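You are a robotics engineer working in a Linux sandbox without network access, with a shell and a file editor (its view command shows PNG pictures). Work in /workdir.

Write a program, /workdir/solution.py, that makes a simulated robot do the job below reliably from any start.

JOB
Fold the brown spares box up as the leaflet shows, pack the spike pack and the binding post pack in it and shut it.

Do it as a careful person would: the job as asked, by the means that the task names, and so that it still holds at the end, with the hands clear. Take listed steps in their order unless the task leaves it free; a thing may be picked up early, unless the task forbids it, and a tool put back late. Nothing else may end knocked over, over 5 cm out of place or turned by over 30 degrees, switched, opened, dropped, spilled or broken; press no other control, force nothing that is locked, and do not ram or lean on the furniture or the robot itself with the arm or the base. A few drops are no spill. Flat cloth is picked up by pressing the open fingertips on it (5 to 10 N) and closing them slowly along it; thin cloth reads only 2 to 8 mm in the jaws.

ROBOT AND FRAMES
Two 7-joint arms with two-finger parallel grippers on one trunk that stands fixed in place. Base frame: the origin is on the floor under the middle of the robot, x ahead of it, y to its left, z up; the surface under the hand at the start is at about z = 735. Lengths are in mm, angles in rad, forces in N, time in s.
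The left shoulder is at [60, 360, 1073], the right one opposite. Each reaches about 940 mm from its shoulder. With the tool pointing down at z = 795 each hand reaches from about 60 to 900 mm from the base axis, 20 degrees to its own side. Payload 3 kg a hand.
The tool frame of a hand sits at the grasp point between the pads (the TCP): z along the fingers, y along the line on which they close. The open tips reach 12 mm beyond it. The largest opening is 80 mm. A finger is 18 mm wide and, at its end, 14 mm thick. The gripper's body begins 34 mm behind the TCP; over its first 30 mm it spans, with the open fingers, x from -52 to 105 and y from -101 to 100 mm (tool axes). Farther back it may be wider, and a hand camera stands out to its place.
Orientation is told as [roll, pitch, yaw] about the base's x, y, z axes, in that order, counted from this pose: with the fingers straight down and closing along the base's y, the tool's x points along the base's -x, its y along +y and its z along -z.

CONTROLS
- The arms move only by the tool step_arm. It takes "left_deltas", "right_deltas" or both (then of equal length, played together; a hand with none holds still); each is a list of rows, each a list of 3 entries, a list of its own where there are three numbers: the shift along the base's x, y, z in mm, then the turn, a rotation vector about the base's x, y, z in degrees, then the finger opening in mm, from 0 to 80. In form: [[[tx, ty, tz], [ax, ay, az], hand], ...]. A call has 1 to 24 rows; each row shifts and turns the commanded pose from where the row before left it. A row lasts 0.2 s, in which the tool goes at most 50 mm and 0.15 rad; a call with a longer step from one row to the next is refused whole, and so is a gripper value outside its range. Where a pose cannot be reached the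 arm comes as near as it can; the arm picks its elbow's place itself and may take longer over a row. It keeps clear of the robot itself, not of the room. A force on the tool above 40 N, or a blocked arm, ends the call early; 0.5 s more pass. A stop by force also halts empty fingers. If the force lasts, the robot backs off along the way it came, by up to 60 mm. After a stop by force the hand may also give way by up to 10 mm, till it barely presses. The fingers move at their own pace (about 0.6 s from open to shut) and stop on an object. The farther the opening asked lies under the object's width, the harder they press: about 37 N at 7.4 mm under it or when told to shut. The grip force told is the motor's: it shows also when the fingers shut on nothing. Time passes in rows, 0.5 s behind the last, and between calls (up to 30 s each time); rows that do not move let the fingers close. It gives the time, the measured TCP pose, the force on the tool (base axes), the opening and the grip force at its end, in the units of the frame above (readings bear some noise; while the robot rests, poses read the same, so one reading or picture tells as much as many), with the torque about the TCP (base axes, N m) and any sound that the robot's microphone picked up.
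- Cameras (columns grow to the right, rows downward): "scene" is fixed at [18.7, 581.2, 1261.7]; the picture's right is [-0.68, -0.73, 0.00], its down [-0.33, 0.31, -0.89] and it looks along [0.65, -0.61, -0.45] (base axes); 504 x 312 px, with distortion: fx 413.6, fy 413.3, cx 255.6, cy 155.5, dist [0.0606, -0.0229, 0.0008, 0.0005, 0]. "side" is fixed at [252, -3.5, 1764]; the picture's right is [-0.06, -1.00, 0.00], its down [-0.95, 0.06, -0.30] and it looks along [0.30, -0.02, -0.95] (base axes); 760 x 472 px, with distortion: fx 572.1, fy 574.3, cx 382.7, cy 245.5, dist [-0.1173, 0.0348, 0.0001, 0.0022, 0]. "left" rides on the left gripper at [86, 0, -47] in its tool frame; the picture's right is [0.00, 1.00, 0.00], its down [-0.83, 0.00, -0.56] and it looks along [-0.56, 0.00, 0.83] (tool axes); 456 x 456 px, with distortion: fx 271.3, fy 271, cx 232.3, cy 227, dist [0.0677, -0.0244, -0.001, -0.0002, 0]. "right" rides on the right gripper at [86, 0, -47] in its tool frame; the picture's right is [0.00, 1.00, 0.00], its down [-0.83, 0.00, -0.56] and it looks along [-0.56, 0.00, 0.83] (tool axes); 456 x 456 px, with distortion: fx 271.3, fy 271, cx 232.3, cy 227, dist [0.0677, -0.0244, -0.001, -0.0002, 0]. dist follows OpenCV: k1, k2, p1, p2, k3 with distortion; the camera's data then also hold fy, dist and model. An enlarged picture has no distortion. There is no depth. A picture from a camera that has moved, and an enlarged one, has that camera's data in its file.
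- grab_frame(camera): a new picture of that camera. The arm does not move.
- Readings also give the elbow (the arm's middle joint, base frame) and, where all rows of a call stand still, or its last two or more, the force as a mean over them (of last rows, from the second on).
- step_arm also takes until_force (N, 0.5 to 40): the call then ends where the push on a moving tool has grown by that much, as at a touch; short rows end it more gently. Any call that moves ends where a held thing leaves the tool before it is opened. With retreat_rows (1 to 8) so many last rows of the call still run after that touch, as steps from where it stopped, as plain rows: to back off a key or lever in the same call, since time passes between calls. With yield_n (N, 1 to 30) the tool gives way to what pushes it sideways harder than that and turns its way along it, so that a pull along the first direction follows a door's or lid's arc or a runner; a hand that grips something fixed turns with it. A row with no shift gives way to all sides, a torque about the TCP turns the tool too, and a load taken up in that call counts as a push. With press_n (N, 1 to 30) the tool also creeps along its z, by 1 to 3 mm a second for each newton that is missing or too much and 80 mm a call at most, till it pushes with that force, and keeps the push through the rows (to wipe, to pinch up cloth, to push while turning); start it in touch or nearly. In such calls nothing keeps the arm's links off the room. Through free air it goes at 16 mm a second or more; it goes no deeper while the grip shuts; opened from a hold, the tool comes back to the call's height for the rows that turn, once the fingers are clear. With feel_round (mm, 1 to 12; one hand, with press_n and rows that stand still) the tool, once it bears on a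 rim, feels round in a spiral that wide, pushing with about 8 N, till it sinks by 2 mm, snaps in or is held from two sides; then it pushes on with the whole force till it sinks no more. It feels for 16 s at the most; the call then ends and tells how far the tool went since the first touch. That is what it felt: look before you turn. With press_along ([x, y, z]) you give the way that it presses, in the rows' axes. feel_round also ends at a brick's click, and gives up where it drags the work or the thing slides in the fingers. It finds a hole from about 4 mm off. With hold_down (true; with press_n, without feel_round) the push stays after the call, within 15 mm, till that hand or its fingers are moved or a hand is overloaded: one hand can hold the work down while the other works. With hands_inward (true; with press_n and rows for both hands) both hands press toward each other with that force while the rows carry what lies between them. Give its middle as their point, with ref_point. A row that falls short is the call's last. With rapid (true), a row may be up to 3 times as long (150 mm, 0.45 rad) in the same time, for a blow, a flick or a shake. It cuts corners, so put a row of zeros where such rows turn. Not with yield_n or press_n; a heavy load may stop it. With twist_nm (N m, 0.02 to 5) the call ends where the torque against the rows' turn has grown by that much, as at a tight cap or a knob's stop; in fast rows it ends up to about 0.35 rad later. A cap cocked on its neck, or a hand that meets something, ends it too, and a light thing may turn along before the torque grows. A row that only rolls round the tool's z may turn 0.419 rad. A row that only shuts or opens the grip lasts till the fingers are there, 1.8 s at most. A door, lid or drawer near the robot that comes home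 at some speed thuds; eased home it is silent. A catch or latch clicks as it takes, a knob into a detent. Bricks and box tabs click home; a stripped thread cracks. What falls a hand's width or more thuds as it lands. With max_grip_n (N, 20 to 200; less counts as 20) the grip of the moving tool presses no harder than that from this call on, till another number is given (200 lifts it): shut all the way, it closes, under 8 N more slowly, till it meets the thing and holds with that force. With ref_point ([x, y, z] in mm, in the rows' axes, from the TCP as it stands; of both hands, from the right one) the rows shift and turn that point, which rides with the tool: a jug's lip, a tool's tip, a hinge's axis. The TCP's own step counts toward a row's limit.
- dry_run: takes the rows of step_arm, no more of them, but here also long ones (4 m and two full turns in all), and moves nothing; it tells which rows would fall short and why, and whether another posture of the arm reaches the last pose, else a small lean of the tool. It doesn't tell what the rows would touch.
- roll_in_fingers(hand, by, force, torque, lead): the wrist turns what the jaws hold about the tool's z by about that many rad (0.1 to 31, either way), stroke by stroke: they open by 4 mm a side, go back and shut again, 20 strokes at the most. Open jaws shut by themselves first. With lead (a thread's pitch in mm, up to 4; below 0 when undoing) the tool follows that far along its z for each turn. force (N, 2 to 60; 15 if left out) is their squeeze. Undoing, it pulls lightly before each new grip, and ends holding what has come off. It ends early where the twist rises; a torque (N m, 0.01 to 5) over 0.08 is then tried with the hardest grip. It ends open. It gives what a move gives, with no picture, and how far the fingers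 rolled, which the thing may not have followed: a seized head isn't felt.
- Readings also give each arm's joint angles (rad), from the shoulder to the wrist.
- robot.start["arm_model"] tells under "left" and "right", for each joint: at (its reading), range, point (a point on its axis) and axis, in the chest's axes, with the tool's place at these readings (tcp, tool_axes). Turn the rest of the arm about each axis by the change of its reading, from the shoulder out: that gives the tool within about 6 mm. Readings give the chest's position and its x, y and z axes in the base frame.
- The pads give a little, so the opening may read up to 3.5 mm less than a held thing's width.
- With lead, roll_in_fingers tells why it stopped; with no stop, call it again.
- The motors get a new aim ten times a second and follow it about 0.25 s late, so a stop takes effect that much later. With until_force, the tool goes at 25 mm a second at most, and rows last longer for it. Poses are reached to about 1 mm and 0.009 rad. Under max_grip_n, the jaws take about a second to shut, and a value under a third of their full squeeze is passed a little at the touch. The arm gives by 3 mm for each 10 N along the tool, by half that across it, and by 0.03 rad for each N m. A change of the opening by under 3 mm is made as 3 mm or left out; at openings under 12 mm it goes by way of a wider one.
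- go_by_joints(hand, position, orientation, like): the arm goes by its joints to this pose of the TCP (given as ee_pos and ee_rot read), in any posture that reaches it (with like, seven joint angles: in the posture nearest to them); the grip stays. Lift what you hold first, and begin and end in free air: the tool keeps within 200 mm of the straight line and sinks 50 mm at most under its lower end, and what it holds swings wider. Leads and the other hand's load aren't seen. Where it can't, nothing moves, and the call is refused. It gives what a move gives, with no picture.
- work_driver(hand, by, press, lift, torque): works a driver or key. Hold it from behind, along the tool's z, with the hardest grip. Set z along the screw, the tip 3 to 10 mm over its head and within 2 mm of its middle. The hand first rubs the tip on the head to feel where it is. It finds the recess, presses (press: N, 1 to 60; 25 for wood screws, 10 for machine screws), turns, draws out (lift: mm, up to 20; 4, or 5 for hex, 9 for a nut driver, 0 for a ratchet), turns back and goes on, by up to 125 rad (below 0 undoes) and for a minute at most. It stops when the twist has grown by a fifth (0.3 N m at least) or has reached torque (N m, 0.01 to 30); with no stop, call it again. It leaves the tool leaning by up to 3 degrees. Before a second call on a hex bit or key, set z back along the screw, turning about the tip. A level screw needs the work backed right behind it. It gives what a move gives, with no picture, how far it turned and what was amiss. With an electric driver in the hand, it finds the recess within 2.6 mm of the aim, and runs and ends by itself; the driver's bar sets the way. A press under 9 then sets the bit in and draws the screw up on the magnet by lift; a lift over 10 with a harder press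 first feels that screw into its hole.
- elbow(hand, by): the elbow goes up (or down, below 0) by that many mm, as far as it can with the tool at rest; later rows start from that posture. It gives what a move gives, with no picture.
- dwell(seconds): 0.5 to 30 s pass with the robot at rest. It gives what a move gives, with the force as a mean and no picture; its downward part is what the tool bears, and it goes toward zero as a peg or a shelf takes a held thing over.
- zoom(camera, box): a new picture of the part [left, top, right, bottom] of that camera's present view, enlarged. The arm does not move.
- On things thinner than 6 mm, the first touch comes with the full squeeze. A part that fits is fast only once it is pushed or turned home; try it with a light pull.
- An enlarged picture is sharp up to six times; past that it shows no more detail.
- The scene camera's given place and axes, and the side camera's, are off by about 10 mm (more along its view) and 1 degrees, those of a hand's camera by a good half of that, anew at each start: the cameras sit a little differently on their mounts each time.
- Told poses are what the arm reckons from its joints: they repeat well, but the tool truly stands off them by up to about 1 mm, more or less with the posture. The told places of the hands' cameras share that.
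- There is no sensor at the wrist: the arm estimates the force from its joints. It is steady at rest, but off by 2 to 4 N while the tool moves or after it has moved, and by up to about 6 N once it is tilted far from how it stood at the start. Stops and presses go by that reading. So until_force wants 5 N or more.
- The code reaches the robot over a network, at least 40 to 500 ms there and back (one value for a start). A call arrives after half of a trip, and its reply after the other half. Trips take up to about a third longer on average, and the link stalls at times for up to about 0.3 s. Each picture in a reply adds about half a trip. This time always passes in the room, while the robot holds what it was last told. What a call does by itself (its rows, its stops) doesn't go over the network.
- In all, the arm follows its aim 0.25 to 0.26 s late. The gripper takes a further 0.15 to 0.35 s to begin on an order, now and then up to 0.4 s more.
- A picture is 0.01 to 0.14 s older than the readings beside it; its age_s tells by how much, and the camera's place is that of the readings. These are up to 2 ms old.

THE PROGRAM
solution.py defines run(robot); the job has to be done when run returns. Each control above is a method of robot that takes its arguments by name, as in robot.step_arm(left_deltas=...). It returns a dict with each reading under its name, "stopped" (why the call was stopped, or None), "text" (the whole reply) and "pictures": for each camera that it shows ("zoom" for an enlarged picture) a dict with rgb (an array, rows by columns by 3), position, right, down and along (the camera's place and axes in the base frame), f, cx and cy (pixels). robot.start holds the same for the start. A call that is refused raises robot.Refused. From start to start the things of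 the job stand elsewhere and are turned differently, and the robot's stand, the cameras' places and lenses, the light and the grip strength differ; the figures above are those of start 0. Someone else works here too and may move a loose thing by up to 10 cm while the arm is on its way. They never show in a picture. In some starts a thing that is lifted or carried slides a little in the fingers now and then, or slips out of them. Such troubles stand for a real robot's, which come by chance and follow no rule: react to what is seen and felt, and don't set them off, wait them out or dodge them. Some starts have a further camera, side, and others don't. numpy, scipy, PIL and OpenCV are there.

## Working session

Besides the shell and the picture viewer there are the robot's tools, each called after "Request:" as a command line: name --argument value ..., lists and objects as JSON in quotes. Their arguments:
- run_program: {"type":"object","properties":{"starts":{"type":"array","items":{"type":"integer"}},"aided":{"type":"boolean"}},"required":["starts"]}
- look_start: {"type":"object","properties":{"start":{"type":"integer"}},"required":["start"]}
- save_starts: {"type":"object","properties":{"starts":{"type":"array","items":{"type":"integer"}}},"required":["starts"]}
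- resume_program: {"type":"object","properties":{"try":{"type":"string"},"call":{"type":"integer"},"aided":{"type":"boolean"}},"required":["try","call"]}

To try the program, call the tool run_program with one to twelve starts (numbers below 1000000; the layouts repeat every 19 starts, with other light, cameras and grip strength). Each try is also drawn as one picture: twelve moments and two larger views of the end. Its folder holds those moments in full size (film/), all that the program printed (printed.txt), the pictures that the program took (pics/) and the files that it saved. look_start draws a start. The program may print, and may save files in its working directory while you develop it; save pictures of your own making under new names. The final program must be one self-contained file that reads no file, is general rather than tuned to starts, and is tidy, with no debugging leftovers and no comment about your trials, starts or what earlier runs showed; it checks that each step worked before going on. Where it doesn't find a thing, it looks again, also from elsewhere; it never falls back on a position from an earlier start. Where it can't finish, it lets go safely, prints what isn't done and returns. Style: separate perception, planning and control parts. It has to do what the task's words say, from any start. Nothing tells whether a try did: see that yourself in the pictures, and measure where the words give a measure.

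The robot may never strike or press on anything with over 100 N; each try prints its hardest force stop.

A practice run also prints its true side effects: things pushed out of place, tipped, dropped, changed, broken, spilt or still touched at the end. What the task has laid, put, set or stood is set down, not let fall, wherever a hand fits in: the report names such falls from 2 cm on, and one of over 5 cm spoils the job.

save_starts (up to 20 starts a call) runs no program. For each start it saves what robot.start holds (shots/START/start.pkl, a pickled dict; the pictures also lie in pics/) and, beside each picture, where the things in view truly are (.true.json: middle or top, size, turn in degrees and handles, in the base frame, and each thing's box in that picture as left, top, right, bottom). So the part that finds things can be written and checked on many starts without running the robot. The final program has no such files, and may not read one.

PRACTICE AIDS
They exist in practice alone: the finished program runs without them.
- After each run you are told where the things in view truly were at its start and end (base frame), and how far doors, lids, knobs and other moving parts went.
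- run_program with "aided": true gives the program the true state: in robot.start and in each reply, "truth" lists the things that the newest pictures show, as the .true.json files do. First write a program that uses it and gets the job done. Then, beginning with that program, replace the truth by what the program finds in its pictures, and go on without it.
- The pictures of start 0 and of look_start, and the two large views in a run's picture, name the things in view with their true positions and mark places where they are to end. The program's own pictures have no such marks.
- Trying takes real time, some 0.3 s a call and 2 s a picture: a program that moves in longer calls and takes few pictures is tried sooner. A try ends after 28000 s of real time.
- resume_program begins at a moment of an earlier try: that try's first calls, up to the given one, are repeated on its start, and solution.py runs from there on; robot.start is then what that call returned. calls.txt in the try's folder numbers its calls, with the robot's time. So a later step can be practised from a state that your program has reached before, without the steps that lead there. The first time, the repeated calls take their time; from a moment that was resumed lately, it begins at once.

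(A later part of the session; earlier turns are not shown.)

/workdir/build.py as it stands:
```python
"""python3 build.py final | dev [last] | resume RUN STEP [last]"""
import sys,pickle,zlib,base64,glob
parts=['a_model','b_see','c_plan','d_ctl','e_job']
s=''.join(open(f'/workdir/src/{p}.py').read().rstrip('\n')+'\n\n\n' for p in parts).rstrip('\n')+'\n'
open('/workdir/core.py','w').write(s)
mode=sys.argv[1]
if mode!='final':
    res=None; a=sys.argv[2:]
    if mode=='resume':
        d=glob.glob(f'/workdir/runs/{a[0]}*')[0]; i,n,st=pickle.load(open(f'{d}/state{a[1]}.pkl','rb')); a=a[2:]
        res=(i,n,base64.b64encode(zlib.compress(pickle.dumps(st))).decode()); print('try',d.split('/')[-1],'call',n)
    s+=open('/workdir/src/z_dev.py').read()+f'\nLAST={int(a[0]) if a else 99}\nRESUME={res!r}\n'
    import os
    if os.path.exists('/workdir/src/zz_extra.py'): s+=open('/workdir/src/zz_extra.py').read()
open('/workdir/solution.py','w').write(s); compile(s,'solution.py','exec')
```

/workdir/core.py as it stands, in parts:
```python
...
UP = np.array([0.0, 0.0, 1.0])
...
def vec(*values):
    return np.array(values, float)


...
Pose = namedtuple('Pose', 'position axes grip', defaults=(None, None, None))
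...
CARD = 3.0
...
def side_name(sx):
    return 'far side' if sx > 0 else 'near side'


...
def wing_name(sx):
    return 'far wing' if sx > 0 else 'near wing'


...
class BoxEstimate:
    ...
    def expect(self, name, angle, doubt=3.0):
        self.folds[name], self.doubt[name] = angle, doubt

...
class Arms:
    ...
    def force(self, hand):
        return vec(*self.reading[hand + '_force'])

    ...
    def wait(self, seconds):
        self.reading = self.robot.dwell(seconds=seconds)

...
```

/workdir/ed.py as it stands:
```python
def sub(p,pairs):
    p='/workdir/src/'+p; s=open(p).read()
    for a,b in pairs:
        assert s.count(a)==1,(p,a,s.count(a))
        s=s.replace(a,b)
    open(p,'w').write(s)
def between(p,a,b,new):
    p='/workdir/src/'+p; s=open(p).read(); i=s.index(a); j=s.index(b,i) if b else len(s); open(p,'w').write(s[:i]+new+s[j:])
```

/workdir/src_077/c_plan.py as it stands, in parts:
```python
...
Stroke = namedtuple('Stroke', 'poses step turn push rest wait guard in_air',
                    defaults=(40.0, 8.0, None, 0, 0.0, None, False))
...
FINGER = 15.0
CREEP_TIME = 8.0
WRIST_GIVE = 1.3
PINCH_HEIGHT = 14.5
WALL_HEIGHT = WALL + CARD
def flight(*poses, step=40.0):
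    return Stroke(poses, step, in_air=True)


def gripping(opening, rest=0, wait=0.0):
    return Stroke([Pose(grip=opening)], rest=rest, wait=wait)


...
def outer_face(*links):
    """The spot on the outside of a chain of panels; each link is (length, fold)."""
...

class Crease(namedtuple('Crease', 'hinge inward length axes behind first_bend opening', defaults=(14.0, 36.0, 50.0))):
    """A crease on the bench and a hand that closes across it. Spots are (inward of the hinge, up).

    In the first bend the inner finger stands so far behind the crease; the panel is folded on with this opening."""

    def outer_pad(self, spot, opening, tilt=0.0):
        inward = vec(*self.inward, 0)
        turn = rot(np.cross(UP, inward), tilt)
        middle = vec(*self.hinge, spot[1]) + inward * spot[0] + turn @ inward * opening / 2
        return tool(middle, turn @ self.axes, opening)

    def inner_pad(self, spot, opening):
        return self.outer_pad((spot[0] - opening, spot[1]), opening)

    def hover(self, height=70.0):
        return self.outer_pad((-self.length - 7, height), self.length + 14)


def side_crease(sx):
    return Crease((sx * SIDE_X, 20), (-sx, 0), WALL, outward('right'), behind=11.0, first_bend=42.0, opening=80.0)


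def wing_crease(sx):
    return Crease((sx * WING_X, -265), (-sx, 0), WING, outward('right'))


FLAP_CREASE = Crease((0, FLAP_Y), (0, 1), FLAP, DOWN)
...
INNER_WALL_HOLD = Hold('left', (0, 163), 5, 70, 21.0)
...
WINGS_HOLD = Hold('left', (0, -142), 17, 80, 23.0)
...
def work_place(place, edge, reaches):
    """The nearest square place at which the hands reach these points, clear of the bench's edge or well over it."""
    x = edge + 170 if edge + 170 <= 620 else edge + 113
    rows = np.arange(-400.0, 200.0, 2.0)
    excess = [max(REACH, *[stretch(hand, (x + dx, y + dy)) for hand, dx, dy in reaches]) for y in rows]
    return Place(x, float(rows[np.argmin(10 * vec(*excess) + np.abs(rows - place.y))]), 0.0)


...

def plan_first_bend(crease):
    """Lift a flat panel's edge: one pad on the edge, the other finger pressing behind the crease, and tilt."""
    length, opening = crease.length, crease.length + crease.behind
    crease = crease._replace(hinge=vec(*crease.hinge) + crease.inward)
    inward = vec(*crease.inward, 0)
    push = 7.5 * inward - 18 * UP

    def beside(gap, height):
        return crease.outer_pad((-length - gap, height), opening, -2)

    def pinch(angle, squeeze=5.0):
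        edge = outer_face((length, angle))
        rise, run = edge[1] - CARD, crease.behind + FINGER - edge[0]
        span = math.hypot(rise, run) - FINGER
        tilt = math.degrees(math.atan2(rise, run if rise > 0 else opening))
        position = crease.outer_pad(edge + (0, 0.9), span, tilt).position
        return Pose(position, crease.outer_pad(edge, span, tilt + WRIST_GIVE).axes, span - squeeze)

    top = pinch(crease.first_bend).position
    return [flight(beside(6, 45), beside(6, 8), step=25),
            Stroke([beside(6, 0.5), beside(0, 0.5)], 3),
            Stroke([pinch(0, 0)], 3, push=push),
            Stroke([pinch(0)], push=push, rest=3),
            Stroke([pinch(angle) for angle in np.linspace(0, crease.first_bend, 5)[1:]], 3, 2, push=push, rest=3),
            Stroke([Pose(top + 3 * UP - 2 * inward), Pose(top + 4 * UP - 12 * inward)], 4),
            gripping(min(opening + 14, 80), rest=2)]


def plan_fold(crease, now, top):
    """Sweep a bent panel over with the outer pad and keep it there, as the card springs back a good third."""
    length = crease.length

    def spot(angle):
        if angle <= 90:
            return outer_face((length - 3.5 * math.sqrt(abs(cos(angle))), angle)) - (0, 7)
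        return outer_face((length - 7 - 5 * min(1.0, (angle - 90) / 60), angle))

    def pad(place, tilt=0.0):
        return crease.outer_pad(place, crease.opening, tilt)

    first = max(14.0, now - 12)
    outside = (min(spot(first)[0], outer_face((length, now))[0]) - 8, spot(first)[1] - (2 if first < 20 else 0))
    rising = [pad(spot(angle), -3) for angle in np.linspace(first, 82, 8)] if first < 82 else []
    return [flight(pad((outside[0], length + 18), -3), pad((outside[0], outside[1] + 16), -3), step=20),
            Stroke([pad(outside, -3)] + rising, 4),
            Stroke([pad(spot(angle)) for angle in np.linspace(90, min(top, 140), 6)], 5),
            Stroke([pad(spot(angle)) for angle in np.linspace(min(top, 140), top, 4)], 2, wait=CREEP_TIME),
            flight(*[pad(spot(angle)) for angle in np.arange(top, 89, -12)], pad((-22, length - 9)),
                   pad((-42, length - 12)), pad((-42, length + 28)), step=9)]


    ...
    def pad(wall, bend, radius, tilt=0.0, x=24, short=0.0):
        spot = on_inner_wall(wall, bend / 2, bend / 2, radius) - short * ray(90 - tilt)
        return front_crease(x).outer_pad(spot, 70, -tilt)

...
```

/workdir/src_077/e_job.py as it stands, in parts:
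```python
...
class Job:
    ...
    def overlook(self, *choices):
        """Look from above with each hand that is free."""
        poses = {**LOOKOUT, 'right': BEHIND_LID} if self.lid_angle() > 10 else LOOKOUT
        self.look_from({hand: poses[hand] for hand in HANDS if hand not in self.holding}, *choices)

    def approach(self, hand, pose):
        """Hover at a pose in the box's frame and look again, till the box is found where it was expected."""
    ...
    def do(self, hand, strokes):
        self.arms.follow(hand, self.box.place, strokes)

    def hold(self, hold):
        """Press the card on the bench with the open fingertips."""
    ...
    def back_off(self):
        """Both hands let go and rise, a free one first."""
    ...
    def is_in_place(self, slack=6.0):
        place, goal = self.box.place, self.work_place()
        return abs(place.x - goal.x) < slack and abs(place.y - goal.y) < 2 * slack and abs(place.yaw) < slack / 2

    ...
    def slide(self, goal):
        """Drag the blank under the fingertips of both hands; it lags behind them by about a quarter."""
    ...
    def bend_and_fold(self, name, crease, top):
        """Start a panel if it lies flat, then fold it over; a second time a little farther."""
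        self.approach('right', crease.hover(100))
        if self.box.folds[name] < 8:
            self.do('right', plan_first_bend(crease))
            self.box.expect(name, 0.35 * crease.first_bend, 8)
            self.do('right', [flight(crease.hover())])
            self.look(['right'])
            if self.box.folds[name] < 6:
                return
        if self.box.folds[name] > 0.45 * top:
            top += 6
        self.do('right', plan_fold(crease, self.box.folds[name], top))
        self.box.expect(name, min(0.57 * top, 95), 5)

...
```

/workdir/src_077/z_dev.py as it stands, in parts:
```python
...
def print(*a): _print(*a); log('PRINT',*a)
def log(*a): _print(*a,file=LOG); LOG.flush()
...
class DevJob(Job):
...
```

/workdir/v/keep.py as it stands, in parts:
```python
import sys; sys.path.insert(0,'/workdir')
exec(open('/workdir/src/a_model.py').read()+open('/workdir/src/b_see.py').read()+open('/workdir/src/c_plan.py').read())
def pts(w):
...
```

```bash
cd /workdir && for d in runs/078*; do echo $d; grep -h "^EXP" $d/log.txt; done
```

```text
runs/078_start116
EXP far  top13 off+1.3 tilt+1.6 M-0.43 H10 N15 g10 a0.0 > a11.6 g9 rest0.0
EXP far  top13 off+0.6 tilt+2.0 M-0.44 H9 N13 g10 a-0.0 > a11.3 g9 rest-0.2
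EXP far  top42 off+0.6 tilt+1.8 M-0.41 H11 N15 g11 a0.0 > a10.8 g0 rest10.8
EXP near top42 off+1.5 tilt+1.8 M-0.46 H7 N13 g10 a0.0 > a39.4 g4 rest15.4
runs/078_start117
EXP far  top13 off+1.3 tilt+1.5 M+0.01 H9 N16 g12 a0.0 > a12.1 g11 rest-0.1
EXP far  top13 off+0.6 tilt+1.8 M-0.33 H10 N16 g13 a0.1 > a11.5 g11 rest-0.2
EXP far side 0.6 trouble stopped in row 12 (left hand): the force on the tool passed 
EXP near top42 off+1.5 tilt+1.9 M-0.17 H7 N12 g12 a0.0 > a40.1 g7 rest15.8
runs/078_start119
EXP far  top13 off+1.3 tilt+1.3 M-0.53 H11 N13 g14 a0.3 > a12.6 g12 rest-0.0
EXP far  top13 off+0.6 tilt+1.6 M-0.67 H11 N14 g14 a0.2 > a11.7 g11 rest-0.2
EXP far  top42 off+0.6 tilt+1.5 M-0.54 H14 N14 g14 a0.0 > a0.8 g0 rest0.8
EXP far  top42 off+0.6 tilt+1.9 M-0.45 H11 N14 g14 a0.5 > a5.8 g0 rest5.8
EXP near top42 off+1.5 tilt+1.8 M-0.30 H7 N13 g10 a0.2 > a7.1 g0 rest7.1
runs/078_start123
EXP far  top13 off+1.3 tilt+1.6 M-0.60 H11 N15 g14 a0.3 > a11.6 g12 rest-0.1
EXP far  top13 off+0.6 tilt+2.1 M-0.30 H9 N14 g7 a0.1 > a10.9 g6 rest-0.1
EXP far  top42 off+0.6 tilt+2.0 M-0.12 H8 N14 g11 a0.0 > a39.3 g4 rest15.6
EXP near top42 off+1.5 tilt+2.0 M-0.32 H7 N11 g9 a0.1 > a7.7 g0 rest7.7
runs/078_start126
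EXP far  top13 off+1.3 tilt+1.2 M-0.50 H12 N17 g11 a0.7 > a12.0 g8 rest0.0
EXP far  top13 off+0.6 tilt+1.8 M-0.31 H12 N15 g10 a0.0 > a10.8 g12 rest-0.2
EXP far  top42 off+0.6 tilt+1.9 M-0.28 H12 N15 g10 a0.0 > a39.3 g6 rest15.7
EXP near top42 off+1.5 tilt+1.7 M-0.34 H9 N16 g10 a0.3 > a6.4 g0 rest6.4
runs/078_start127
EXP far  top13 off+1.3 tilt+1.1 M-0.29 H7 N17 g13 a0.4 > a11.5 g11 rest0.0
EXP far  top13 off+0.6 tilt+1.9 M-0.28 H10 N14 g14 a0.0 > a11.1 g13 rest-0.2
EXP far  top42 off+0.6 tilt+2.0 M-0.41 H11 N13 g10 a0.1 > a38.9 g7 rest15.3
EXP near top42 off+1.5 tilt+1.9 M-0.49 H10 N16 g14 a-0.0 > a39.9 g7 rest16.0
runs/078_start129
EXP far  top13 off+1.3 tilt+1.5 M-0.55 H9 N14 g10 a0.1 > a11.5 g9 rest-0.2
EXP far  top13 off+0.6 tilt+1.6 M-0.47 H12 N16 g11 a0.0 > a11.3 g10 rest-0.1
EXP far  top42 off+0.6 tilt+1.9 M-0.23 H9 N17 g11 a0.0 > a40.0 g5 rest15.9
EXP near top42 off+1.5 tilt+2.0 M-0.23 H6 N13 g9 a0.0 > a10.4 g0 rest10.4
runs/078_start25
EXP far  top13 off+1.3 tilt+1.4 M-0.38 H7 N16 g12 a0.2 > a12.0 g10 rest-0.0
EXP far  top13 off+0.6 tilt+2.0 M-0.46 H9 N14 g9 a0.0 > a11.5 g8 rest-0.3
EXP far side 0.6 trouble stopped in row 15 (right hand): the force on the tool passed
EXP near top42 off+1.5 tilt+1.7 M-0.23 H10 N12 g11 a-0.1 > a0.0 g0 rest0.0
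EXP near top42 off+1.5 tilt+2.1 M-0.40 H9 N15 g11 a-0.0 > a39.4 g4 rest15.7
```

```bash
cd /workdir && python3 - <<'EOF'
from ed import *
between('c_plan.py','def plan_first_bend(crease):','def plan_fold(','''def plan_first_bend(crease):
    """Lift a flat panel's edge: one pad on the edge, the other finger pressing behind the crease, and tilt.

    The grip stays as it is all the way up: fingers that move under this load jerk the edge off the pad."""
    length, opening = crease.length, crease.length + crease.behind
    crease = crease._replace(hinge=vec(*crease.hinge) + crease.inward)
    inward = vec(*crease.inward, 0)
    push = 7.5 * inward - 18 * UP
    wrist_give = 1.3 if crease.inward[0] >= 0 else 0.6

    def beside(gap, height):
        return crease.outer_pad((-length - gap, height), opening, -2)

    def pinch(angle):
        edge = outer_face((length, angle))
        rise, run = edge[1] - CARD, crease.behind + FINGER - edge[0]
        span = math.hypot(rise, run) - FINGER
        tilt = math.degrees(math.atan2(rise, run if rise > 0 else opening))
        return Pose(crease.outer_pad(edge + (0, 0.9), span, tilt).position,
                    crease.outer_pad(edge, span, tilt + wrist_give).axes)

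    top = pinch(FIRST_BEND).position
    return [flight(beside(6, 45), beside(6, 8), step=25),
            Stroke([beside(6, 0.5), beside(0, 0.5)], 3),
            Stroke([pinch(0)], 3, push=push),
            gripping(opening - 6, rest=1),
            Stroke([pinch(angle) for angle in np.linspace(0, FIRST_BEND, 5)[1:]], 3, 2, push=push, wait=2),
            Stroke([Pose(top + 3 * UP - 2 * inward), Pose(top + 4 * UP - 12 * inward)], 4),
            gripping(min(opening + 14, 80), rest=2)]


''')
sub('c_plan.py',[("WRIST_GIVE = 1.3\n","FIRST_BEND = 33.0\n"),
("'hinge inward length axes behind first_bend opening', defaults=(14.0, 36.0, 50.0)","'hinge inward length axes behind opening', defaults=(14.0, 50.0)"),
("behind=11.0, first_bend=42.0, opening=80.0","behind=11.0, opening=80.0")])
sub('e_job.py',[("0.35 * crease.first_bend","0.35 * FIRST_BEND")])
EOF
cat > src/zz_extra.py <<'EOF'

def exp_one(s,name,cr,hold):
    for k in range(3):
        if s.spy.T.get(name,{'now':0})['now']>5: break
        try:
            s.hold(hold); s.approach('right',cr.hover(100))
            st=plan_first_bend(cr)
            s.do('right',st[:1]); m0=s.spy.tilt['right'][1]; f0=s.arms.force('right')
            s.do('right',st[1:4]); t,m=s.spy.tilt['right']; f=s.arms.force('right')-f0; g=s.arms.reading['right_grasp_force']; a0=s.spy.T[name]['now']
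            s.do('right',[st[4]._replace(wait=0)]); a1=s.spy.T[name]['now']; g1=s.arms.reading['right_grasp_force']; s.arms.wait(st[4].wait); a=s.spy.T[name]['now']; g2=s.arms.reading['right_grasp_force']
            s.do('right',st[5:])
            log(f'EXP {name[:9]:9s} tilt{t:+.1f} M{(m-m0):+.2f} H{math.hypot(*f[:2]):.0f} N{f[2]:.0f} g{g:.0f} a{a0:.1f} > a{a1:.1f} g{g1:.0f} > a{a:.1f} g{g2:.0f} rest{s.spy.T[name]["now"]:.1f}')
            s.box.expect(name,s.spy.T[name]['now'],1)
        except Trouble as e:
            log('EXP',name,'trouble',str(e)[:60]); s.back_off(); s.box.expect(name,s.spy.T[name]['now'],1); s.overlook()
def exp_sides(s):
    for sx in (1,-1): exp_one(s,side_name(sx),side_crease(sx),INNER_WALL_HOLD)
    s.back_off()
    s.is_locked=lambda:True
    for k in range(4):
        if s.is_in_place(12): break
        s.slide(s.work_place()); s.overlook()
    for sx in (1,-1): exp_one(s,wing_name(sx),wing_crease(sx),WINGS_HOLD)
    exp_one(s,'flap',FLAP_CREASE,WINGS_HOLD._replace(spot=(0,-100)) if 0 else WINGS_HOLD)
    s.back_off()
DevJob.fold_sides=exp_sides
EOF
python3 build.py dev 2
```

```text
(no output)
```

Request:
run_program --starts '[116,119,117,25,126,123]' --aided true

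```text
start 116: the program ran to its end; ended at 264 s after 146 calls; force stops 0; side effects: none; picture: runs/079_start116/film.png
truly, at the start (base frame, mm): brown spares box middle [517.0, -8.0, 736.0], turned 140.0 degrees; spike pack middle [630.0, 215.0, 746.0], turned -90.0 degrees; brown spares box inside top [516.0, -10.0, 738.0], turned 140.0 degrees; binding post pack middle [467.0, 288.0, 746.0], turned -109.0 degrees; oak diffuser block middle [530.0, 495.0, 760.0], turned -85.0 degrees; oak diffuser block middle [530.0, 575.0, 780.0], turned -90.0 degrees; cherry diffuser block middle [655.0, 495.0, 775.0], turned -86.0 degrees; walnut diffuser block middle [655.0, 575.0, 765.0], turned -89.0 degrees; brown spares box back wall middle [445.0, -95.0, 736.0], turned to -0.0 degrees (shut 90.0, open 0.0); brown spares box right back ear middle [355.0, -20.0, 736.0], turned to 0.0 degrees (shut 90.0, open 0.0); brown spares box lid middle [377.0, -177.0, 736.0], turned to -0.0 degrees (shut 90.0, open 0.0); brown spares box right lid wing middle [292.0, -111.0, 736.0], turned to 0.0 degrees (shut 90.0, open 0.0); brown spares box right front ear middle [498.0, 153.0, 736.0], turned to -0.0 degrees (shut 90.0, open 0.0); brown spares box right side middle [426.0, 66.0, 736.0], turned to 0.0 degrees (shut 90.0, open 0.0); brown spares box left back ear middle [535.0, -169.0, 736.0], turned to 0.0 degrees (shut 90.0, open 0.0); brown spares box left lid wing middle [457.0, -248.0, 736.0], turned to 0.0 degrees (shut 90.0, open 0.0)
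truly, at the end (base frame, mm): brown spares box middle [539.0, -13.0, 737.0], turned 179.0 degrees; spike pack middle [634.0, 272.0, 746.0], turned 0.0 degrees; brown spares box inside top [539.0, -15.0, 738.0], turned 179.0 degrees; binding post pack middle [467.0, 288.0, 746.0], turned -109.0 degrees; brown spares box lid flap middle [533.0, -334.0, 741.0], turned to 12.9 degrees (shut 90.0, open 0.0); brown spares box back wall middle [537.0, -125.0, 737.0], turned to -0.0 degrees (shut 90.0, open 0.0); brown spares box lid middle [535.0, -232.0, 736.0], turned to 0.0 degrees (shut 90.0, open 0.0); brown spares box right back ear middle [421.0, -123.0, 742.0], turned to 0.0 degrees (shut 90.0, open 0.0); brown spares box left back ear middle [653.0, -127.0, 742.0], turned to 0.1 degrees (shut 90.0, open 0.0); brown spares box right lid wing middle [428.0, -234.0, 739.0], turned to 8.1 degrees (shut 90.0, open 0.0); brown spares box left lid wing middle [641.0, -237.0, 741.0], turned to 12.7 degrees (shut 90.0, open 0.0); brown spares box right side middle [422.0, -11.0, 742.0], turned to 11.6 degrees (shut 90.0, open 0.0); brown spares box left side middle [656.0, -15.0, 742.0], turned to 12.6 degrees (shut 90.0, open 0.0); brown spares box front wall middle [541.0, 99.0, 737.0], turned to 0.0 degrees (shut 90.0, open 0.0); brown spares box right front ear middle [425.0, 102.0, 742.0], turned to -0.0 degrees (shut 90.0, open 0.0); brown spares box left front ear middle [657.0, 97.0, 742.0], turned to 0.0 degrees (shut 90.0, open 0.0)
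truly, parts that move: brown spares box back wall turns from 90 (shut) to 0 (open) degrees: -0 at the start, -0.1 to -0 on the way, -0 at the end; brown spares box right back ear turns from 90 (shut) to 0 (open) degrees: 0 at the start, 0 to 0.1 on the way, 0 at the end; brown spares box lid turns from 90 (shut) to 0 (open) degrees: -0 at the start, -0 to 0.5 on the way, 0 at the end; brown spares box right lid wing turns from 90 (shut) to 0 (open) degrees: 0 at the start, 0 to 8.1 on the way, 8.1 at the end; brown spares box right front ear turns from 90 (shut) to 0 (open) degrees: -0 at the start, -0 to -0 on the way, -0 at the end; brown spares box right side turns from 90 (shut) to 0 (open) degrees: 0 at the start, 0 to 30.5 on the way, 11.6 at the end; brown spares box left back ear turns from 90 (shut) to 0 (open) degrees: 0 at the start, 0 to 0.1 on the way, 0.1 at the end; brown spares box left lid wing turns from 90 (shut) to 0 (open) degrees: 0 at the start, 0 to 31.8 on the way, 12.7 at the end

start 119: the program ran to its end; ended at 275 s after 181 calls; force stops 0; side effects: none; picture: runs/079_start119/film.png
truly, at the start (base frame, mm): brown spares box middle [476.0, -203.0, 736.0], turned -170.0 degrees; spike pack middle [511.0, 77.0, 746.0], turned 121.0 degrees; brown spares box inside top [476.0, -205.0, 738.0], turned -170.0 degrees; binding post pack middle [389.0, 77.0, 746.0], turned 69.0 degrees; brown spares box back wall middle [496.0, -314.0, 736.0], turned to -0.0 degrees (shut 90.0, open 0.0); brown spares box right side middle [361.0, -225.0, 736.0], turned to 0.0 degrees (shut 90.0, open 0.0); brown spares box left side middle [591.0, -182.0, 736.0], turned to 0.0 degrees (shut 90.0, open 0.0); brown spares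 box front wall middle [456.0, -93.0, 736.0], turned to -0.0 degrees (shut 90.0, open 0.0); brown spares box right back ear middle [381.0, -334.0, 736.0], turned to 0.0 degrees (shut 90.0, open 0.0); brown spares box left back ear middle [611.0, -292.0, 736.0], turned to 0.0 degrees (shut 90.0, open 0.0); brown spares box wall top middle [450.0, -65.0, 736.0], turned to -0.0 degrees (shut 90.0, open 0.0); brown spares box right front ear middle [341.0, -114.0, 736.0], turned to -0.0 degrees (shut 90.0, open 0.0); brown spares box inner wall middle [445.0, -37.0, 736.0], turned to -0.0 degrees (shut 90.0, open 0.0); brown spares box left front ear middle [571.0, -72.0, 736.0], turned to -0.0 degrees (shut 90.0, open 0.0); brown spares box lid middle [515.0, -419.0, 736.0], turned to 0.0 degrees (shut 90.0, open 0.0); brown spares box right lid wing middle [411.0, -442.0, 736.0], turned to 0.0 degrees (shut 90.0, open 0.0)
truly, at the end (base frame, mm): brown spares box middle [492.0, -141.0, 737.0], turned 179.0 degrees; spike pack middle [510.0, 80.0, 746.0], turned -180.0 degrees; brown spares box inside top [492.0, -142.0, 738.0], turned 179.0 degrees; binding post pack middle [390.0, 80.0, 746.0], turned -179.0 degrees; brown spares box lid flap middle [489.0, -462.0, 741.0], turned to 12.1 degrees (shut 90.0, open 0.0); brown spares box back wall middle [491.0, -253.0, 737.0], turned to -0.0 degrees (shut 90.0, open 0.0); brown spares box lid middle [490.0, -360.0, 736.0], turned to 0.0 degrees (shut 90.0, open 0.0); brown spares box left back ear middle [607.0, -254.0, 742.0], turned to 0.0 degrees (shut 90.0, open 0.0); brown spares box right back ear middle [375.0, -251.0, 741.0], turned to 0.0 degrees (shut 90.0, open 0.0); brown spares box right lid wing middle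 [384.0, -362.0, 742.0], turned to 14.6 degrees (shut 90.0, open 0.0); brown spares box left lid wing middle [596.0, -364.0, 741.0], turned to 12.7 degrees (shut 90.0, open 0.0); brown spares box left side middle [609.0, -142.0, 742.0], turned to 12.6 degrees (shut 90.0, open 0.0); brown spares box right side middle [376.0, -139.0, 741.0], turned to 10.6 degrees (shut 90.0, open 0.0); brown spares box front wall middle [494.0, -28.0, 737.0], turned to 0.0 degrees (shut 90.0, open 0.0); brown spares box left front ear middle [610.0, -29.0, 742.0], turned to 0.0 degrees (shut 90.0, open 0.0); brown spares box right front ear middle [377.0, -27.0, 741.0], turned to -0.0 degrees (shut 90.0, open 0.0)
truly, parts that move: brown spares box back wall turns from 90 (shut) to 0 (open) degrees: -0 at the start, -0.1 to -0 on the way, -0 at the end; brown spares box right side turns from 90 (shut) to 0 (open) degrees: 0 at the start, 0 to 10.6 on the way, 10.6 at the end; brown spares box left side turns from 90 (shut) to 0 (open) degrees: 0 at the start, 0 to 31.9 on the way, 12.6 at the end; brown spares box front wall turns from 90 (shut) to 0 (open) degrees: -0 at the start, -0 to -0 on the way, 0 at the end; brown spares box right back ear turns from 90 (shut) to 0 (open) degrees: 0 at the start, 0 to 0 on the way, 0 at the end; brown spares box left back ear turns from 90 (shut) to 0 (open) degrees: 0 at the start, 0 to 0 on the way, 0 at the end; brown spares box wall top turns from 90 (shut) to 0 (open) degrees: -0 at the start, -0.3 to -0 on the way, -0.1 at the end; brown spares box right front ear turns from 90 (shut) to 0 (open) degrees: -0 at the start, -0 to -0 on the way, -0 at the end

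start 117: the program ran to its end; ended at 210 s after 113 calls; force stops 0; side effects: none; picture: runs/079_start117/film.png
truly, at the start (base frame, mm): brown spares box middle [588.0, -169.0, 736.0], turned -178.0 degrees; spike pack middle [704.0, 99.0, 746.0], turned -17.0 degrees; brown spares box inside top [588.0, -170.0, 738.0], turned -178.0 degrees; binding post pack middle [493.0, 144.0, 746.0], turned 16.0 degrees; brown spares box back wall middle [593.0, -281.0, 736.0], turned to -0.0 degrees (shut 90.0, open 0.0); brown spares box left side middle [705.0, -164.0, 736.0], turned to 0.0 degrees (shut 90.0, open 0.0); brown spares box left back ear middle [710.0, -276.0, 736.0], turned to 0.0 degrees (shut 90.0, open 0.0); brown spares box right side middle [471.0, -173.0, 736.0], turned to 0.0 degrees (shut 90.0, open 0.0); brown spares box right back ear middle [476.0, -285.0, 736.0], turned to 0.0 degrees (shut 90.0, open 0.0); brown spares box lid middle [597.0, -388.0, 736.0], turned to 0.0 degrees (shut 90.0, open 0.0); brown spares box front wall middle [584.0, -56.0, 736.0], turned to -0.0 degrees (shut 90.0, open 0.0); brown spares box left lid wing middle [704.0, -387.0, 736.0], turned to 0.0 degrees (shut 90.0, open 0.0); brown spares box left front ear middle [701.0, -52.0, 736.0], turned to -0.0 degrees (shut 90.0, open 0.0); cherry diffuser block middle [655.0, 445.0, 775.0], turned -86.0 degrees; brown spares box inner wall middle [582.0, 1.0, 736.0], turned to -0.0 degrees (shut 90.0, open 0.0); brown spares box wall top middle [583.0, -28.0, 736.0], turned to -0.0 degrees (shut 90.0, open 0.0)
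truly, at the end (base frame, mm): brown spares box middle [542.0, -99.0, 737.0], turned 180.0 degrees; spike pack middle [704.0, 99.0, 746.0], turned -17.0 degrees; brown spares box inside top [542.0, -101.0, 738.0], turned 180.0 degrees; binding post pack middle [493.0, 144.0, 746.0], turned 16.0 degrees; brown spares box lid flap middle [540.0, -420.0, 741.0], turned to 12.6 degrees (shut 90.0, open 0.0); brown spares box back wall middle [542.0, -211.0, 737.0], turned to -0.0 degrees (shut 90.0, open 0.0); brown spares box lid middle [541.0, -318.0, 736.0], turned to 0.0 degrees (shut 90.0, open 0.0); brown spares box right back ear middle [425.0, -210.0, 742.0], turned to 0.0 degrees (shut 90.0, open 0.0); brown spares box left back ear middle [658.0, -211.0, 742.0], turned to 0.0 degrees (shut 90.0, open 0.0); brown spares box right lid wing middle [435.0, -321.0, 741.0], turned to 12.4 degrees (shut 90.0, open 0.0); brown spares box left lid wing middle [647.0, -322.0, 741.0], turned to 12.6 degrees (shut 90.0, open 0.0); brown spares box right side middle [426.0, -98.0, 742.0], turned to 12.0 degrees (shut 90.0, open 0.0); brown spares box left side middle [659.0, -100.0, 742.0], turned to 12.6 degrees (shut 90.0, open 0.0); brown spares box front wall middle [543.0, 13.0, 737.0], turned to 0.0 degrees (shut 90.0, open 0.0); leaflet middle [827.0, -409.0, 868.0], turned -95.0 degrees; brown spares box right front ear middle [426.0, 14.0, 742.0], turned to -0.0 degrees (shut 90.0, open 0.0)
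truly, parts that move: brown spares box back wall turns from 90 (shut) to 0 (open) degrees: -0 at the start, -0.1 to -0 on the way, -0 at the end; brown spares box left side turns from 90 (shut) to 0 (open) degrees: 0 at the start, 0 to 31.5 on the way, 12.6 at the end; brown spares box left back ear turns from 90 (shut) to 0 (open) degrees: 0 at the start, 0 to 0 on the way, 0 at the end; brown spares box right side turns from 90 (shut) to 0 (open) degrees: 0 at the start, 0 to 30.7 on the way, 12 at the end; brown spares box right back ear turns from 90 (shut) to 0 (open) degrees: 0 at the start, 0 to 0.1 on the way, 0 at the end; brown spares box lid turns from 90 (shut) to 0 (open) degrees: 0 at the start, 0 to 0.4 on the way, 0 at the end; brown spares box front wall turns from 90 (shut) to 0 (open) degrees: -0 at the start, -0.1 to -0 on the way, 0 at the end; brown spares box left lid wing turns from 90 (shut) to 0 (open) degrees: 0 at the start, 0 to 31.4 on the way, 12.6 at the end

start 25: the program ran to its end; ended at 232 s after 127 calls; force stops 0; side effects: none; picture: runs/079_start25/film.png
truly, at the start (base frame, mm): brown spares box middle [590.0, -136.0, 736.0], turned 179.0 degrees; spike pack middle [610.0, 122.0, 746.0], turned -73.0 degrees; brown spares box inside top [590.0, -137.0, 738.0], turned 179.0 degrees; binding post pack middle [762.0, 206.0, 746.0], turned 168.0 degrees; brown spares box right side middle [472.0, -134.0, 736.0], turned to -0.0 degrees (shut 90.0, open 0.0); brown spares box right back ear middle [471.0, -246.0, 736.0], turned to 0.0 degrees (shut 90.0, open 0.0); oak diffuser block middle [630.0, 445.0, 760.0], turned -85.0 degrees; brown spares box back wall middle [588.0, -248.0, 736.0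], turned to -0.0 degrees (shut 90.0, open 0.0); brown spares box right front ear middle [474.0, -21.0, 736.0], turned to -0.0 degrees (shut 90.0, open 0.0); brown spares box right lid wing middle [479.0, -356.0, 736.0], turned to 0.0 degrees (shut 90.0, open 0.0); cherry diffuser block middle [755.0, 445.0, 775.0], turned -86.0 degrees; oak diffuser block middle [630.0, 525.0, 780.0], turned -90.0 degrees; brown spares box lid middle [586.0, -355.0, 736.0], turned to 0.0 degrees (shut 90.0, open 0.0); brown spares box front wall middle [591.0, -23.0, 736.0], turned to -0.0 degrees (shut 90.0, open 0.0); brown spares box wall top middle [592.0, 6.0, 736.0], turned to -0.0 degrees (shut 90.0, open 0.0); brown spares box left side middle [707.0, -137.0, 736.0], turned to 0.0 degrees (shut 90.0, open 0.0)
truly, at the end (base frame, mm): brown spares box middle [584.0, -63.0, 737.0], turned 180.0 degrees; spike pack middle [613.0, 155.0, 746.0], turned 4.0 degrees; brown spares box inside top [584.0, -64.0, 738.0], turned 180.0 degrees; binding post pack middle [762.0, 206.0, 746.0], turned 168.0 degrees; brown spares box lid flap middle [583.0, -384.0, 741.0], turned to 11.8 degrees (shut 90.0, open 0.0); brown spares box back wall middle [584.0, -175.0, 736.0], turned to -0.0 degrees (shut 90.0, open 0.0); brown spares box lid middle [583.0, -282.0, 736.0], turned to 0.0 degrees (shut 90.0, open 0.0); brown spares box left back ear middle [700.0, -175.0, 742.0], turned to 0.1 degrees (shut 90.0, open 0.0); brown spares box right back ear middle [467.0, -174.0, 742.0], turned to 0.0 degrees (shut 90.0, open 0.0); brown spares box left lid wing middle [690.0, -286.0, 741.0], turned to 12.4 degrees (shut 90.0, open 0.0); brown spares box right lid wing middle [477.0, -285.0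, 741.0], turned to 12.8 degrees (shut 90.0, open 0.0); brown spares box left side middle [701.0, -63.0, 742.0], turned to 12.1 degrees (shut 90.0, open 0.0); brown spares box right side middle [468.0, -62.0, 742.0], turned to 12.5 degrees (shut 90.0, open 0.0); brown spares box front wall middle [585.0, 50.0, 737.0], turned to -0.0 degrees (shut 90.0, open 0.0); brown spares box left front ear middle [701.0, 49.0, 742.0], turned to -0.0 degrees (shut 90.0, open 0.0); brown spares box right front ear middle [469.0, 50.0, 742.0], turned to 0.0 degrees (shut 90.0, open 0.0)
truly, parts that move: brown spares box right side turns from 90 (shut) to 0 (open) degrees: -0 at the start, -0.2 to 31.4 on the way, 12.5 at the end; brown spares box right back ear turns from 90 (shut) to 0 (open) degrees: 0 at the start, 0 to 0.1 on the way, 0 at the end; brown spares box back wall turns from 90 (shut) to 0 (open) degrees: -0 at the start, -0.1 to -0 on the way, -0 at the end; brown spares box right front ear turns from 90 (shut) to 0 (open) degrees: -0 at the start, -0 to 0.1 on the way, 0 at the end; brown spares box right lid wing turns from 90 (shut) to 0 (open) degrees: 0 at the start, 0 to 31.5 on the way, 12.8 at the end; brown spares box lid turns from 90 (shut) to 0 (open) degrees: 0 at the start, 0 to 0.4 on the way, 0 at the end; brown spares box front wall turns from 90 (shut) to 0 (open) degrees: -0 at the start, -0 to -0 on the way, -0 at the end; brown spares box wall top turns from 90 (shut) to 0 (open) degrees: -0 at the start, -0.2 to -0 on the way, -0.1 at the end

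start 126: the program ran to its end; ended at 241 s after 156 calls; force stops 0; side effects: none; picture: runs/079_start126/film.png
truly, at the start (base frame, mm): brown spares box middle [679.0, -163.0, 736.0], turned 157.0 degrees; spike pack middle [742.0, 171.0, 746.0], turned -82.0 degrees; brown spares box inside top [678.0, -165.0, 738.0], turned 157.0 degrees; binding post pack middle [599.0, 105.0, 746.0], turned -49.0 degrees; brown spares box right back ear middle [528.0, -222.0, 736.0], turned to 0.0 degrees (shut 90.0, open 0.0); brown spares box right lid wing middle [495.0, -328.0, 736.0], turned to 0.0 degrees (shut 90.0, open 0.0); brown spares box right side middle [571.0, -118.0, 736.0], turned to 0.0 degrees (shut 90.0, open 0.0); oak diffuser block middle [630.0, 395.0, 760.0], turned -85.0 degrees; cherry diffuser block middle [755.0, 395.0, 775.0], turned -86.0 degrees; brown spares box back wall middle [636.0, -267.0, 736.0], turned to -0.0 degrees (shut 90.0, open 0.0); brown spares box lid middle [595.0, -366.0, 736.0], turned to 0.0 degrees (shut 90.0, open 0.0); brown spares box right front ear middle [614.0, -14.0, 736.0], turned to -0.0 degrees (shut 90.0, open 0.0); brown spares box inner wall middle [744.0, -6.0, 736.0], turned to -0.0 degrees (shut 90.0, open 0.0); oak diffuser block middle [630.0, 475.0, 780.0], turned -90.0 degrees; brown spares box wall top middle [733.0, -33.0, 736.0], turned to -0.0 degrees (shut 90.0, open 0.0); brown spares box front wall middle [722.0, -59.0, 736.0], turned to -0.0 degrees (shut 90.0, open 0.0)
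truly, at the end (base frame, mm): brown spares box middle [587.0, -61.0, 737.0], turned 179.0 degrees; spike pack middle [742.0, 171.0, 746.0], turned -82.0 degrees; brown spares box inside top [587.0, -63.0, 738.0], turned 179.0 degrees; binding post pack middle [601.0, 158.0, 746.0], turned 2.0 degrees; brown spares box lid flap middle [583.0, -382.0, 741.0], turned to 11.7 degrees (shut 90.0, open 0.0); brown spares box back wall middle [586.0, -173.0, 736.0], turned to 0.0 degrees (shut 90.0, open 0.0); brown spares box lid middle [584.0, -280.0, 736.0], turned to -0.0 degrees (shut 90.0, open 0.0); brown spares box right back ear middle [469.0, -171.0, 739.0], turned to 0.0 degrees (shut 90.0, open 0.0); brown spares box left back ear middle [703.0, -175.0, 740.0], turned to 0.0 degrees (shut 90.0, open 0.0); brown spares box left lid wing middle [690.0, -285.0, 742.0], turned to 14.6 degrees (shut 90.0, open 0.0); brown spares box right lid wing middle [477.0, -282.0, 738.0], turned to 5.2 degrees (shut 90.0, open 0.0); brown spares box right side middle [470.0, -60.0, 739.0], turned to 6.1 degrees (shut 90.0, open 0.0); brown spares box left side middle [704.0, -63.0, 740.0], turned to 7.0 degrees (shut 90.0, open 0.0); brown spares box front wall middle [589.0, 51.0, 737.0], turned to 0.0 degrees (shut 90.0, open 0.0); brown spares box right front ear middle [472.0, 53.0, 739.0], turned to 0.0 degrees (shut 90.0, open 0.0); brown spares box left front ear middle [706.0, 50.0, 740.0], turned to 0.0 degrees (shut 90.0, open 0.0)
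truly, parts that move: brown spares box right back ear turns from 90 (shut) to 0 (open) degrees: 0 at the start, 0 to 0.1 on the way, 0 at the end; brown spares box right lid wing turns from 90 (shut) to 0 (open) degrees: 0 at the start, 0 to 5.2 on the way, 5.2 at the end; brown spares box right side turns from 90 (shut) to 0 (open) degrees: 0 at the start, 0 to 6.1 on the way, 6.1 at the end; brown spares box back wall turns from 90 (shut) to 0 (open) degrees: -0 at the start, -0.1 to -0 on the way, 0 at the end; brown spares box lid turns from 90 (shut) to 0 (open) degrees: 0 at the start, -0.1 to 0.4 on the way, -0 at the end; brown spares box right front ear turns from 90 (shut) to 0 (open) degrees: -0 at the start, -0 to -0 on the way, 0 at the end; brown spares box inner wall turns from 90 (shut) to 0 (open) degrees: -0 at the start, -0 to 0.4 on the way, 0.1 at the end; brown spares box wall top turns from 90 (shut) to 0 (open) degrees: -0 at the start, -0.4 to -0 on the way, -0.1 at the end

start 123: the program ran to its end; ended at 282 s after 177 calls; force stops 0; side effects: none; picture: runs/079_start123/film.png
truly, at the start (base frame, mm): brown spares box middle [495.0, -193.0, 736.0], turned -169.0 degrees; spike pack middle [636.0, 62.0, 746.0], turned -97.0 degrees; brown spares box inside top [496.0, -195.0, 738.0], turned -169.0 degrees; binding post pack middle [552.0, 175.0, 746.0], turned 32.0 degrees; brown spares box back wall middle [516.0, -304.0, 736.0], turned to -0.0 degrees (shut 90.0, open 0.0); brown spares box lid middle [536.0, -409.0, 736.0], turned to 0.0 degrees (shut 90.0, open 0.0); brown spares box left back ear middle [631.0, -282.0, 736.0], turned to 0.0 degrees (shut 90.0, open 0.0); brown spares box left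 lid wing middle [641.0, -393.0, 736.0], turned to 0.0 degrees (shut 90.0, open 0.0); brown spares box lid flap middle [554.0, -510.0, 736.0], turned to 0.0 degrees (shut 90.0, open 0.0); brown spares box right lid wing middle [431.0, -432.0, 736.0], turned to 0.0 degrees (shut 90.0, open 0.0); brown spares box left side middle [611.0, -172.0, 736.0], turned to 0.0 degrees (shut 90.0, open 0.0); brown spares box right back ear middle [401.0, -325.0, 736.0], turned to 0.0 degrees (shut 90.0, open 0.0); leaflet middle [861.0, 0.0, 868.0], turned 90.0 degrees; leaflet middle [858.0, -454.0, 868.0], turned -95.0 degrees; brown spares box right side middle [380.0, -215.0, 736.0], turned to 0.0 degrees (shut 90.0, open 0.0); brown spares box left front ear middle [590.0, -61.0, 736.0], turned to -0.0 degrees (shut 90.0, open 0.0)
truly, at the end (base frame, mm): brown spares box middle [544.0, -98.0, 737.0], turned 180.0 degrees; spike pack middle [647.0, 111.0, 746.0], turned -24.0 degrees; brown spares box inside top [544.0, -100.0, 738.0], turned 180.0 degrees; binding post pack middle [552.0, 175.0, 746.0], turned 32.0 degrees; brown spares box lid flap middle [543.0, -420.0, 741.0], turned to 11.6 degrees (shut 90.0, open 0.0); brown spares box back wall middle [544.0, -211.0, 737.0], turned to -0.0 degrees (shut 90.0, open 0.0); brown spares box lid middle [543.0, -318.0, 736.0], turned to 0.0 degrees (shut 90.0, open 0.0); brown spares box right back ear middle [427.0, -210.0, 742.0], turned to 0.0 degrees (shut 90.0, open 0.0); brown spares box left back ear middle [661.0, -211.0, 739.0], turned to 0.1 degrees (shut 90.0, open 0.0); brown spares box left lid wing middle [650.0, -321.0, 742.0], turned to 15.0 degrees (shut 90.0, open 0.0); brown spares box right lid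 wing middle [437.0, -321.0, 741.0], turned to 14.5 degrees (shut 90.0, open 0.0); brown spares box right side middle [428.0, -98.0, 742.0], turned to 13.0 degrees (shut 90.0, open 0.0); brown spares box left side middle [661.0, -99.0, 739.0], turned to 5.8 degrees (shut 90.0, open 0.0); brown spares box front wall middle [545.0, 14.0, 737.0], turned to 0.0 degrees (shut 90.0, open 0.0); brown spares box right front ear middle [428.0, 14.0, 742.0], turned to -0.0 degrees (shut 90.0, open 0.0); brown spares box left front ear middle [661.0, 14.0, 739.0], turned to -0.0 degrees (shut 90.0, open 0.0)
truly, parts that move: brown spares box back wall turns from 90 (shut) to 0 (open) degrees: -0 at the start, -0.1 to -0 on the way, -0 at the end; brown spares box lid turns from 90 (shut) to 0 (open) degrees: 0 at the start, -0.1 to 0.4 on the way, 0 at the end; brown spares box left back ear turns from 90 (shut) to 0 (open) degrees: 0 at the start, 0 to 0.1 on the way, 0.1 at the end; brown spares box left lid wing turns from 90 (shut) to 0 (open) degrees: 0 at the start, 0 to 34.8 on the way, 15 at the end; brown spares box lid flap turns from 90 (shut) to 0 (open) degrees: 0 at the start, 0 to 30 on the way, 11.6 at the end; brown spares box right lid wing turns from 90 (shut) to 0 (open) degrees: 0 at the start, 0 to 34.3 on the way, 14.5 at the end; brown spares box left side turns from 90 (shut) to 0 (open) degrees: 0 at the start, 0 to 5.8 on the way, 5.8 at the end; brown spares box right back ear turns from 90 (shut) to 0 (open) degrees: 0 at the start, 0 to 0.1 on the way, 0 at the end
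```

```bash
cd /workdir && for d in runs/079*; do echo $d; grep -h "^EXP" $d/log.txt; done
```

```text
runs/079_start116
EXP far side  tilt+1.9 M-0.26 H10 N14 g13 a0.0 > a32.0 g6 > a32.0 g6 rest12.6
EXP near side tilt-1.8 M+0.43 H7 N14 g10 a0.0 > a30.4 g4 > a30.5 g4 rest11.6
EXP far wing trouble the hand found nothing to press on
EXP far wing  tilt+2.1 M-0.18 H10 N14 g10 a0.0 > a31.6 g4 > a31.8 g5 rest12.7
EXP near wing tilt-1.9 M+0.06 H6 N13 g11 a0.4 > a8.1 g0 > a8.1 g0 rest8.1
EXP flap      tilt+1.9 M-0.17 H12 N14 g12 a0.0 > a32.0 g6 > a32.1 g6 rest12.9
runs/079_start117
EXP far side  tilt+2.0 M-0.38 H11 N17 g13 a0.0 > a31.5 g5 > a31.5 g5 rest12.6
EXP near side tilt-2.0 M+0.26 H9 N16 g12 a0.0 > a30.7 g5 > a30.7 g5 rest12.0
EXP far wing  tilt+2.1 M-0.12 H9 N12 g10 a0.1 > a31.4 g3 > a31.4 g2 rest12.6
EXP near wing tilt-2.0 M+0.29 H9 N13 g13 a0.2 > a31.3 g4 > a31.3 g5 rest12.4
EXP flap      tilt+2.0 M-0.11 H10 N18 g15 a0.1 > a31.1 g7 > a31.1 g7 rest12.6
runs/079_start119
EXP far side  tilt+1.7 M-0.39 H13 N14 g14 a0.1 > a31.9 g5 > a31.9 g6 rest12.6
EXP near side tilt-2.0 M+0.46 H9 N14 g9 a0.0 > a2.9 g0 > a2.9 g0 rest2.9
EXP near side tilt-2.0 M+0.19 H10 N15 g12 a3.0 > a10.6 g0 > a10.6 g0 rest10.6
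EXP far wing  tilt+1.9 M-0.36 H13 N13 g14 a0.1 > a31.9 g5 > a31.9 g5 rest12.7
EXP near wing tilt-1.9 M+0.29 H8 N12 g9 a0.6 > a3.6 g0 > a3.6 g0 rest3.6
EXP near wing tilt-2.0 M+0.36 H8 N11 g11 a3.6 > a34.3 g2 > a34.3 g2 rest14.7
EXP flap      tilt+2.1 M-0.11 H11 N14 g13 a0.2 > a30.8 g4 > a30.8 g5 rest12.1
runs/079_start123
EXP far side  tilt+1.7 M-0.47 H11 N14 g6 a0.4 > a0.0 g0 > a0.0 g0 rest0.0
EXP far side  tilt+2.1 M-0.35 H9 N14 g11 a0.1 > a5.7 g0 > a5.7 g0 rest5.7
EXP near side tilt-2.0 M+0.36 H10 N15 g11 a0.0 > a3.9 g0 > a3.9 g0 rest3.9
EXP near side tilt-2.1 M+0.34 H11 N12 g8 a3.6 > a32.3 g0 > a32.2 g0 rest13.0
EXP far wing  tilt+2.1 M+0.04 H10 N15 g10 a0.2 > a4.3 g0 > a4.3 g0 rest4.3
EXP far wing  tilt+2.1 M-0.02 H11 N14 g10 a4.5 > a34.8 g0 > a34.8 g0 rest15.1
EXP near wing tilt-2.1 M+0.41 H10 N14 g12 a0.4 > a4.4 g0 > a4.4 g0 rest4.4
EXP near wing tilt-2.1 M+0.20 H10 N15 g11 a4.1 > a34.3 g1 > a34.3 g0 rest14.5
EXP flap      tilt+2.0 M-0.28 H15 N16 g12 a0.2 > a30.0 g1 > a30.0 g3 rest11.6
runs/079_start126
EXP far side  tilt+2.0 M-0.37 H11 N17 g12 a-0.0 > a7.0 g0 > a7.0 g0 rest7.0
EXP near side tilt-2.4 M+0.41 H10 N15 g13 a0.2 > a6.0 g0 > a6.0 g0 rest6.0
EXP far wing  tilt+2.0 M-0.19 H9 N14 g9 a0.2 > a3.3 g0 > a3.3 g0 rest3.4
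EXP far wing  tilt+2.0 M-0.07 H10 N15 g12 a3.3 > a34.3 g0 > a34.2 g1 rest14.7
EXP near wing tilt-2.3 M+0.55 H10 N17 g12 a0.6 > a5.2 g0 > a5.2 g0 rest5.2
EXP flap      tilt+2.0 M-0.32 H14 N17 g16 a0.2 > a30.0 g6 > a30.1 g5 rest11.7
runs/079_start25
EXP far side  tilt+2.0 M-0.32 H10 N15 g11 a0.0 > a30.8 g5 > a30.8 g5 rest12.1
EXP near side tilt-2.2 M+0.42 H11 N16 g13 a-0.1 > a31.4 g6 > a31.4 g6 rest12.5
EXP far wing  tilt+2.1 M-0.23 H9 N14 g11 a0.3 > a30.6 g5 > a30.9 g4 rest12.4
EXP near wing tilt-2.6 M+0.24 H10 N16 g14 a0.2 > a31.4 g7 > a31.5 g7 rest12.8
EXP flap      tilt+1.8 M-0.40 H11 N16 g14 a0.1 > a30.6 g6 > a30.6 g6 rest11.8
```

```bash
cd /workdir && python3 - <<'EOF'
from ed import *
sub('c_plan.py',[("FIRST_BEND = 33.0","FIRST_BEND = 35.0"),("push=push, wait=2),","push=push, rest=3),"),
("np.linspace(min(top, 140), top, 4)], 2, wait=CREEP_TIME)","np.linspace(min(top, 140), top, 4)], 0.7, wait=CREEP_TIME)")])
EOF
rm src/zz_extra.py
ls v | head -50; grep -il "leaflet" *.py | head; ls runs | head -20
```

```text
col.py
keep.py
l0.png
l1.png
l2.png
l3.png
l4.png
m.png
side0.png
side12.png
side18.png
side6.png
t0.py
lay.py
002_start6
003_start6
004_start6
005_start6
006_start6
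007_start6
008_start6
009_start6
010_start6
011_start6
012_start6
013_start6
014_start6
015_start6
016_start6
017_start6
018_start6
019_start6
020_start6
021_start6
```

View /workdir/v/l0.png

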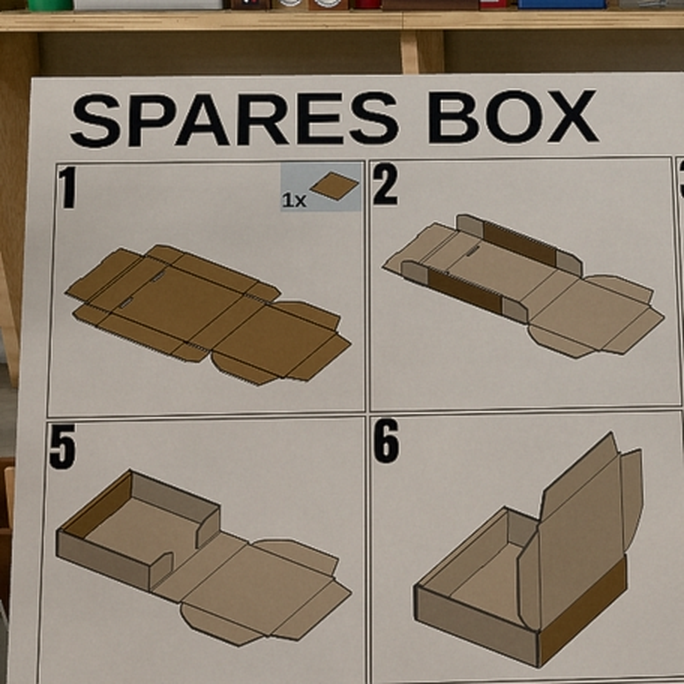

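```bash
cd /workdir && python3 -c "
from PIL import Image
import glob
for f in sorted(glob.glob('v/l?.png')): print(f,Image.open(f).size)
"; ls runs/001* runs/000* 2>/dev/null | head; ls runs | head -3
```

```text
v/l0.png (684, 684)
v/l1.png (684, 684)
v/l2.png (684, 684)
v/l3.png (684, 684)
v/l4.png (684, 684)
002_start6
003_start6
004_start6
```

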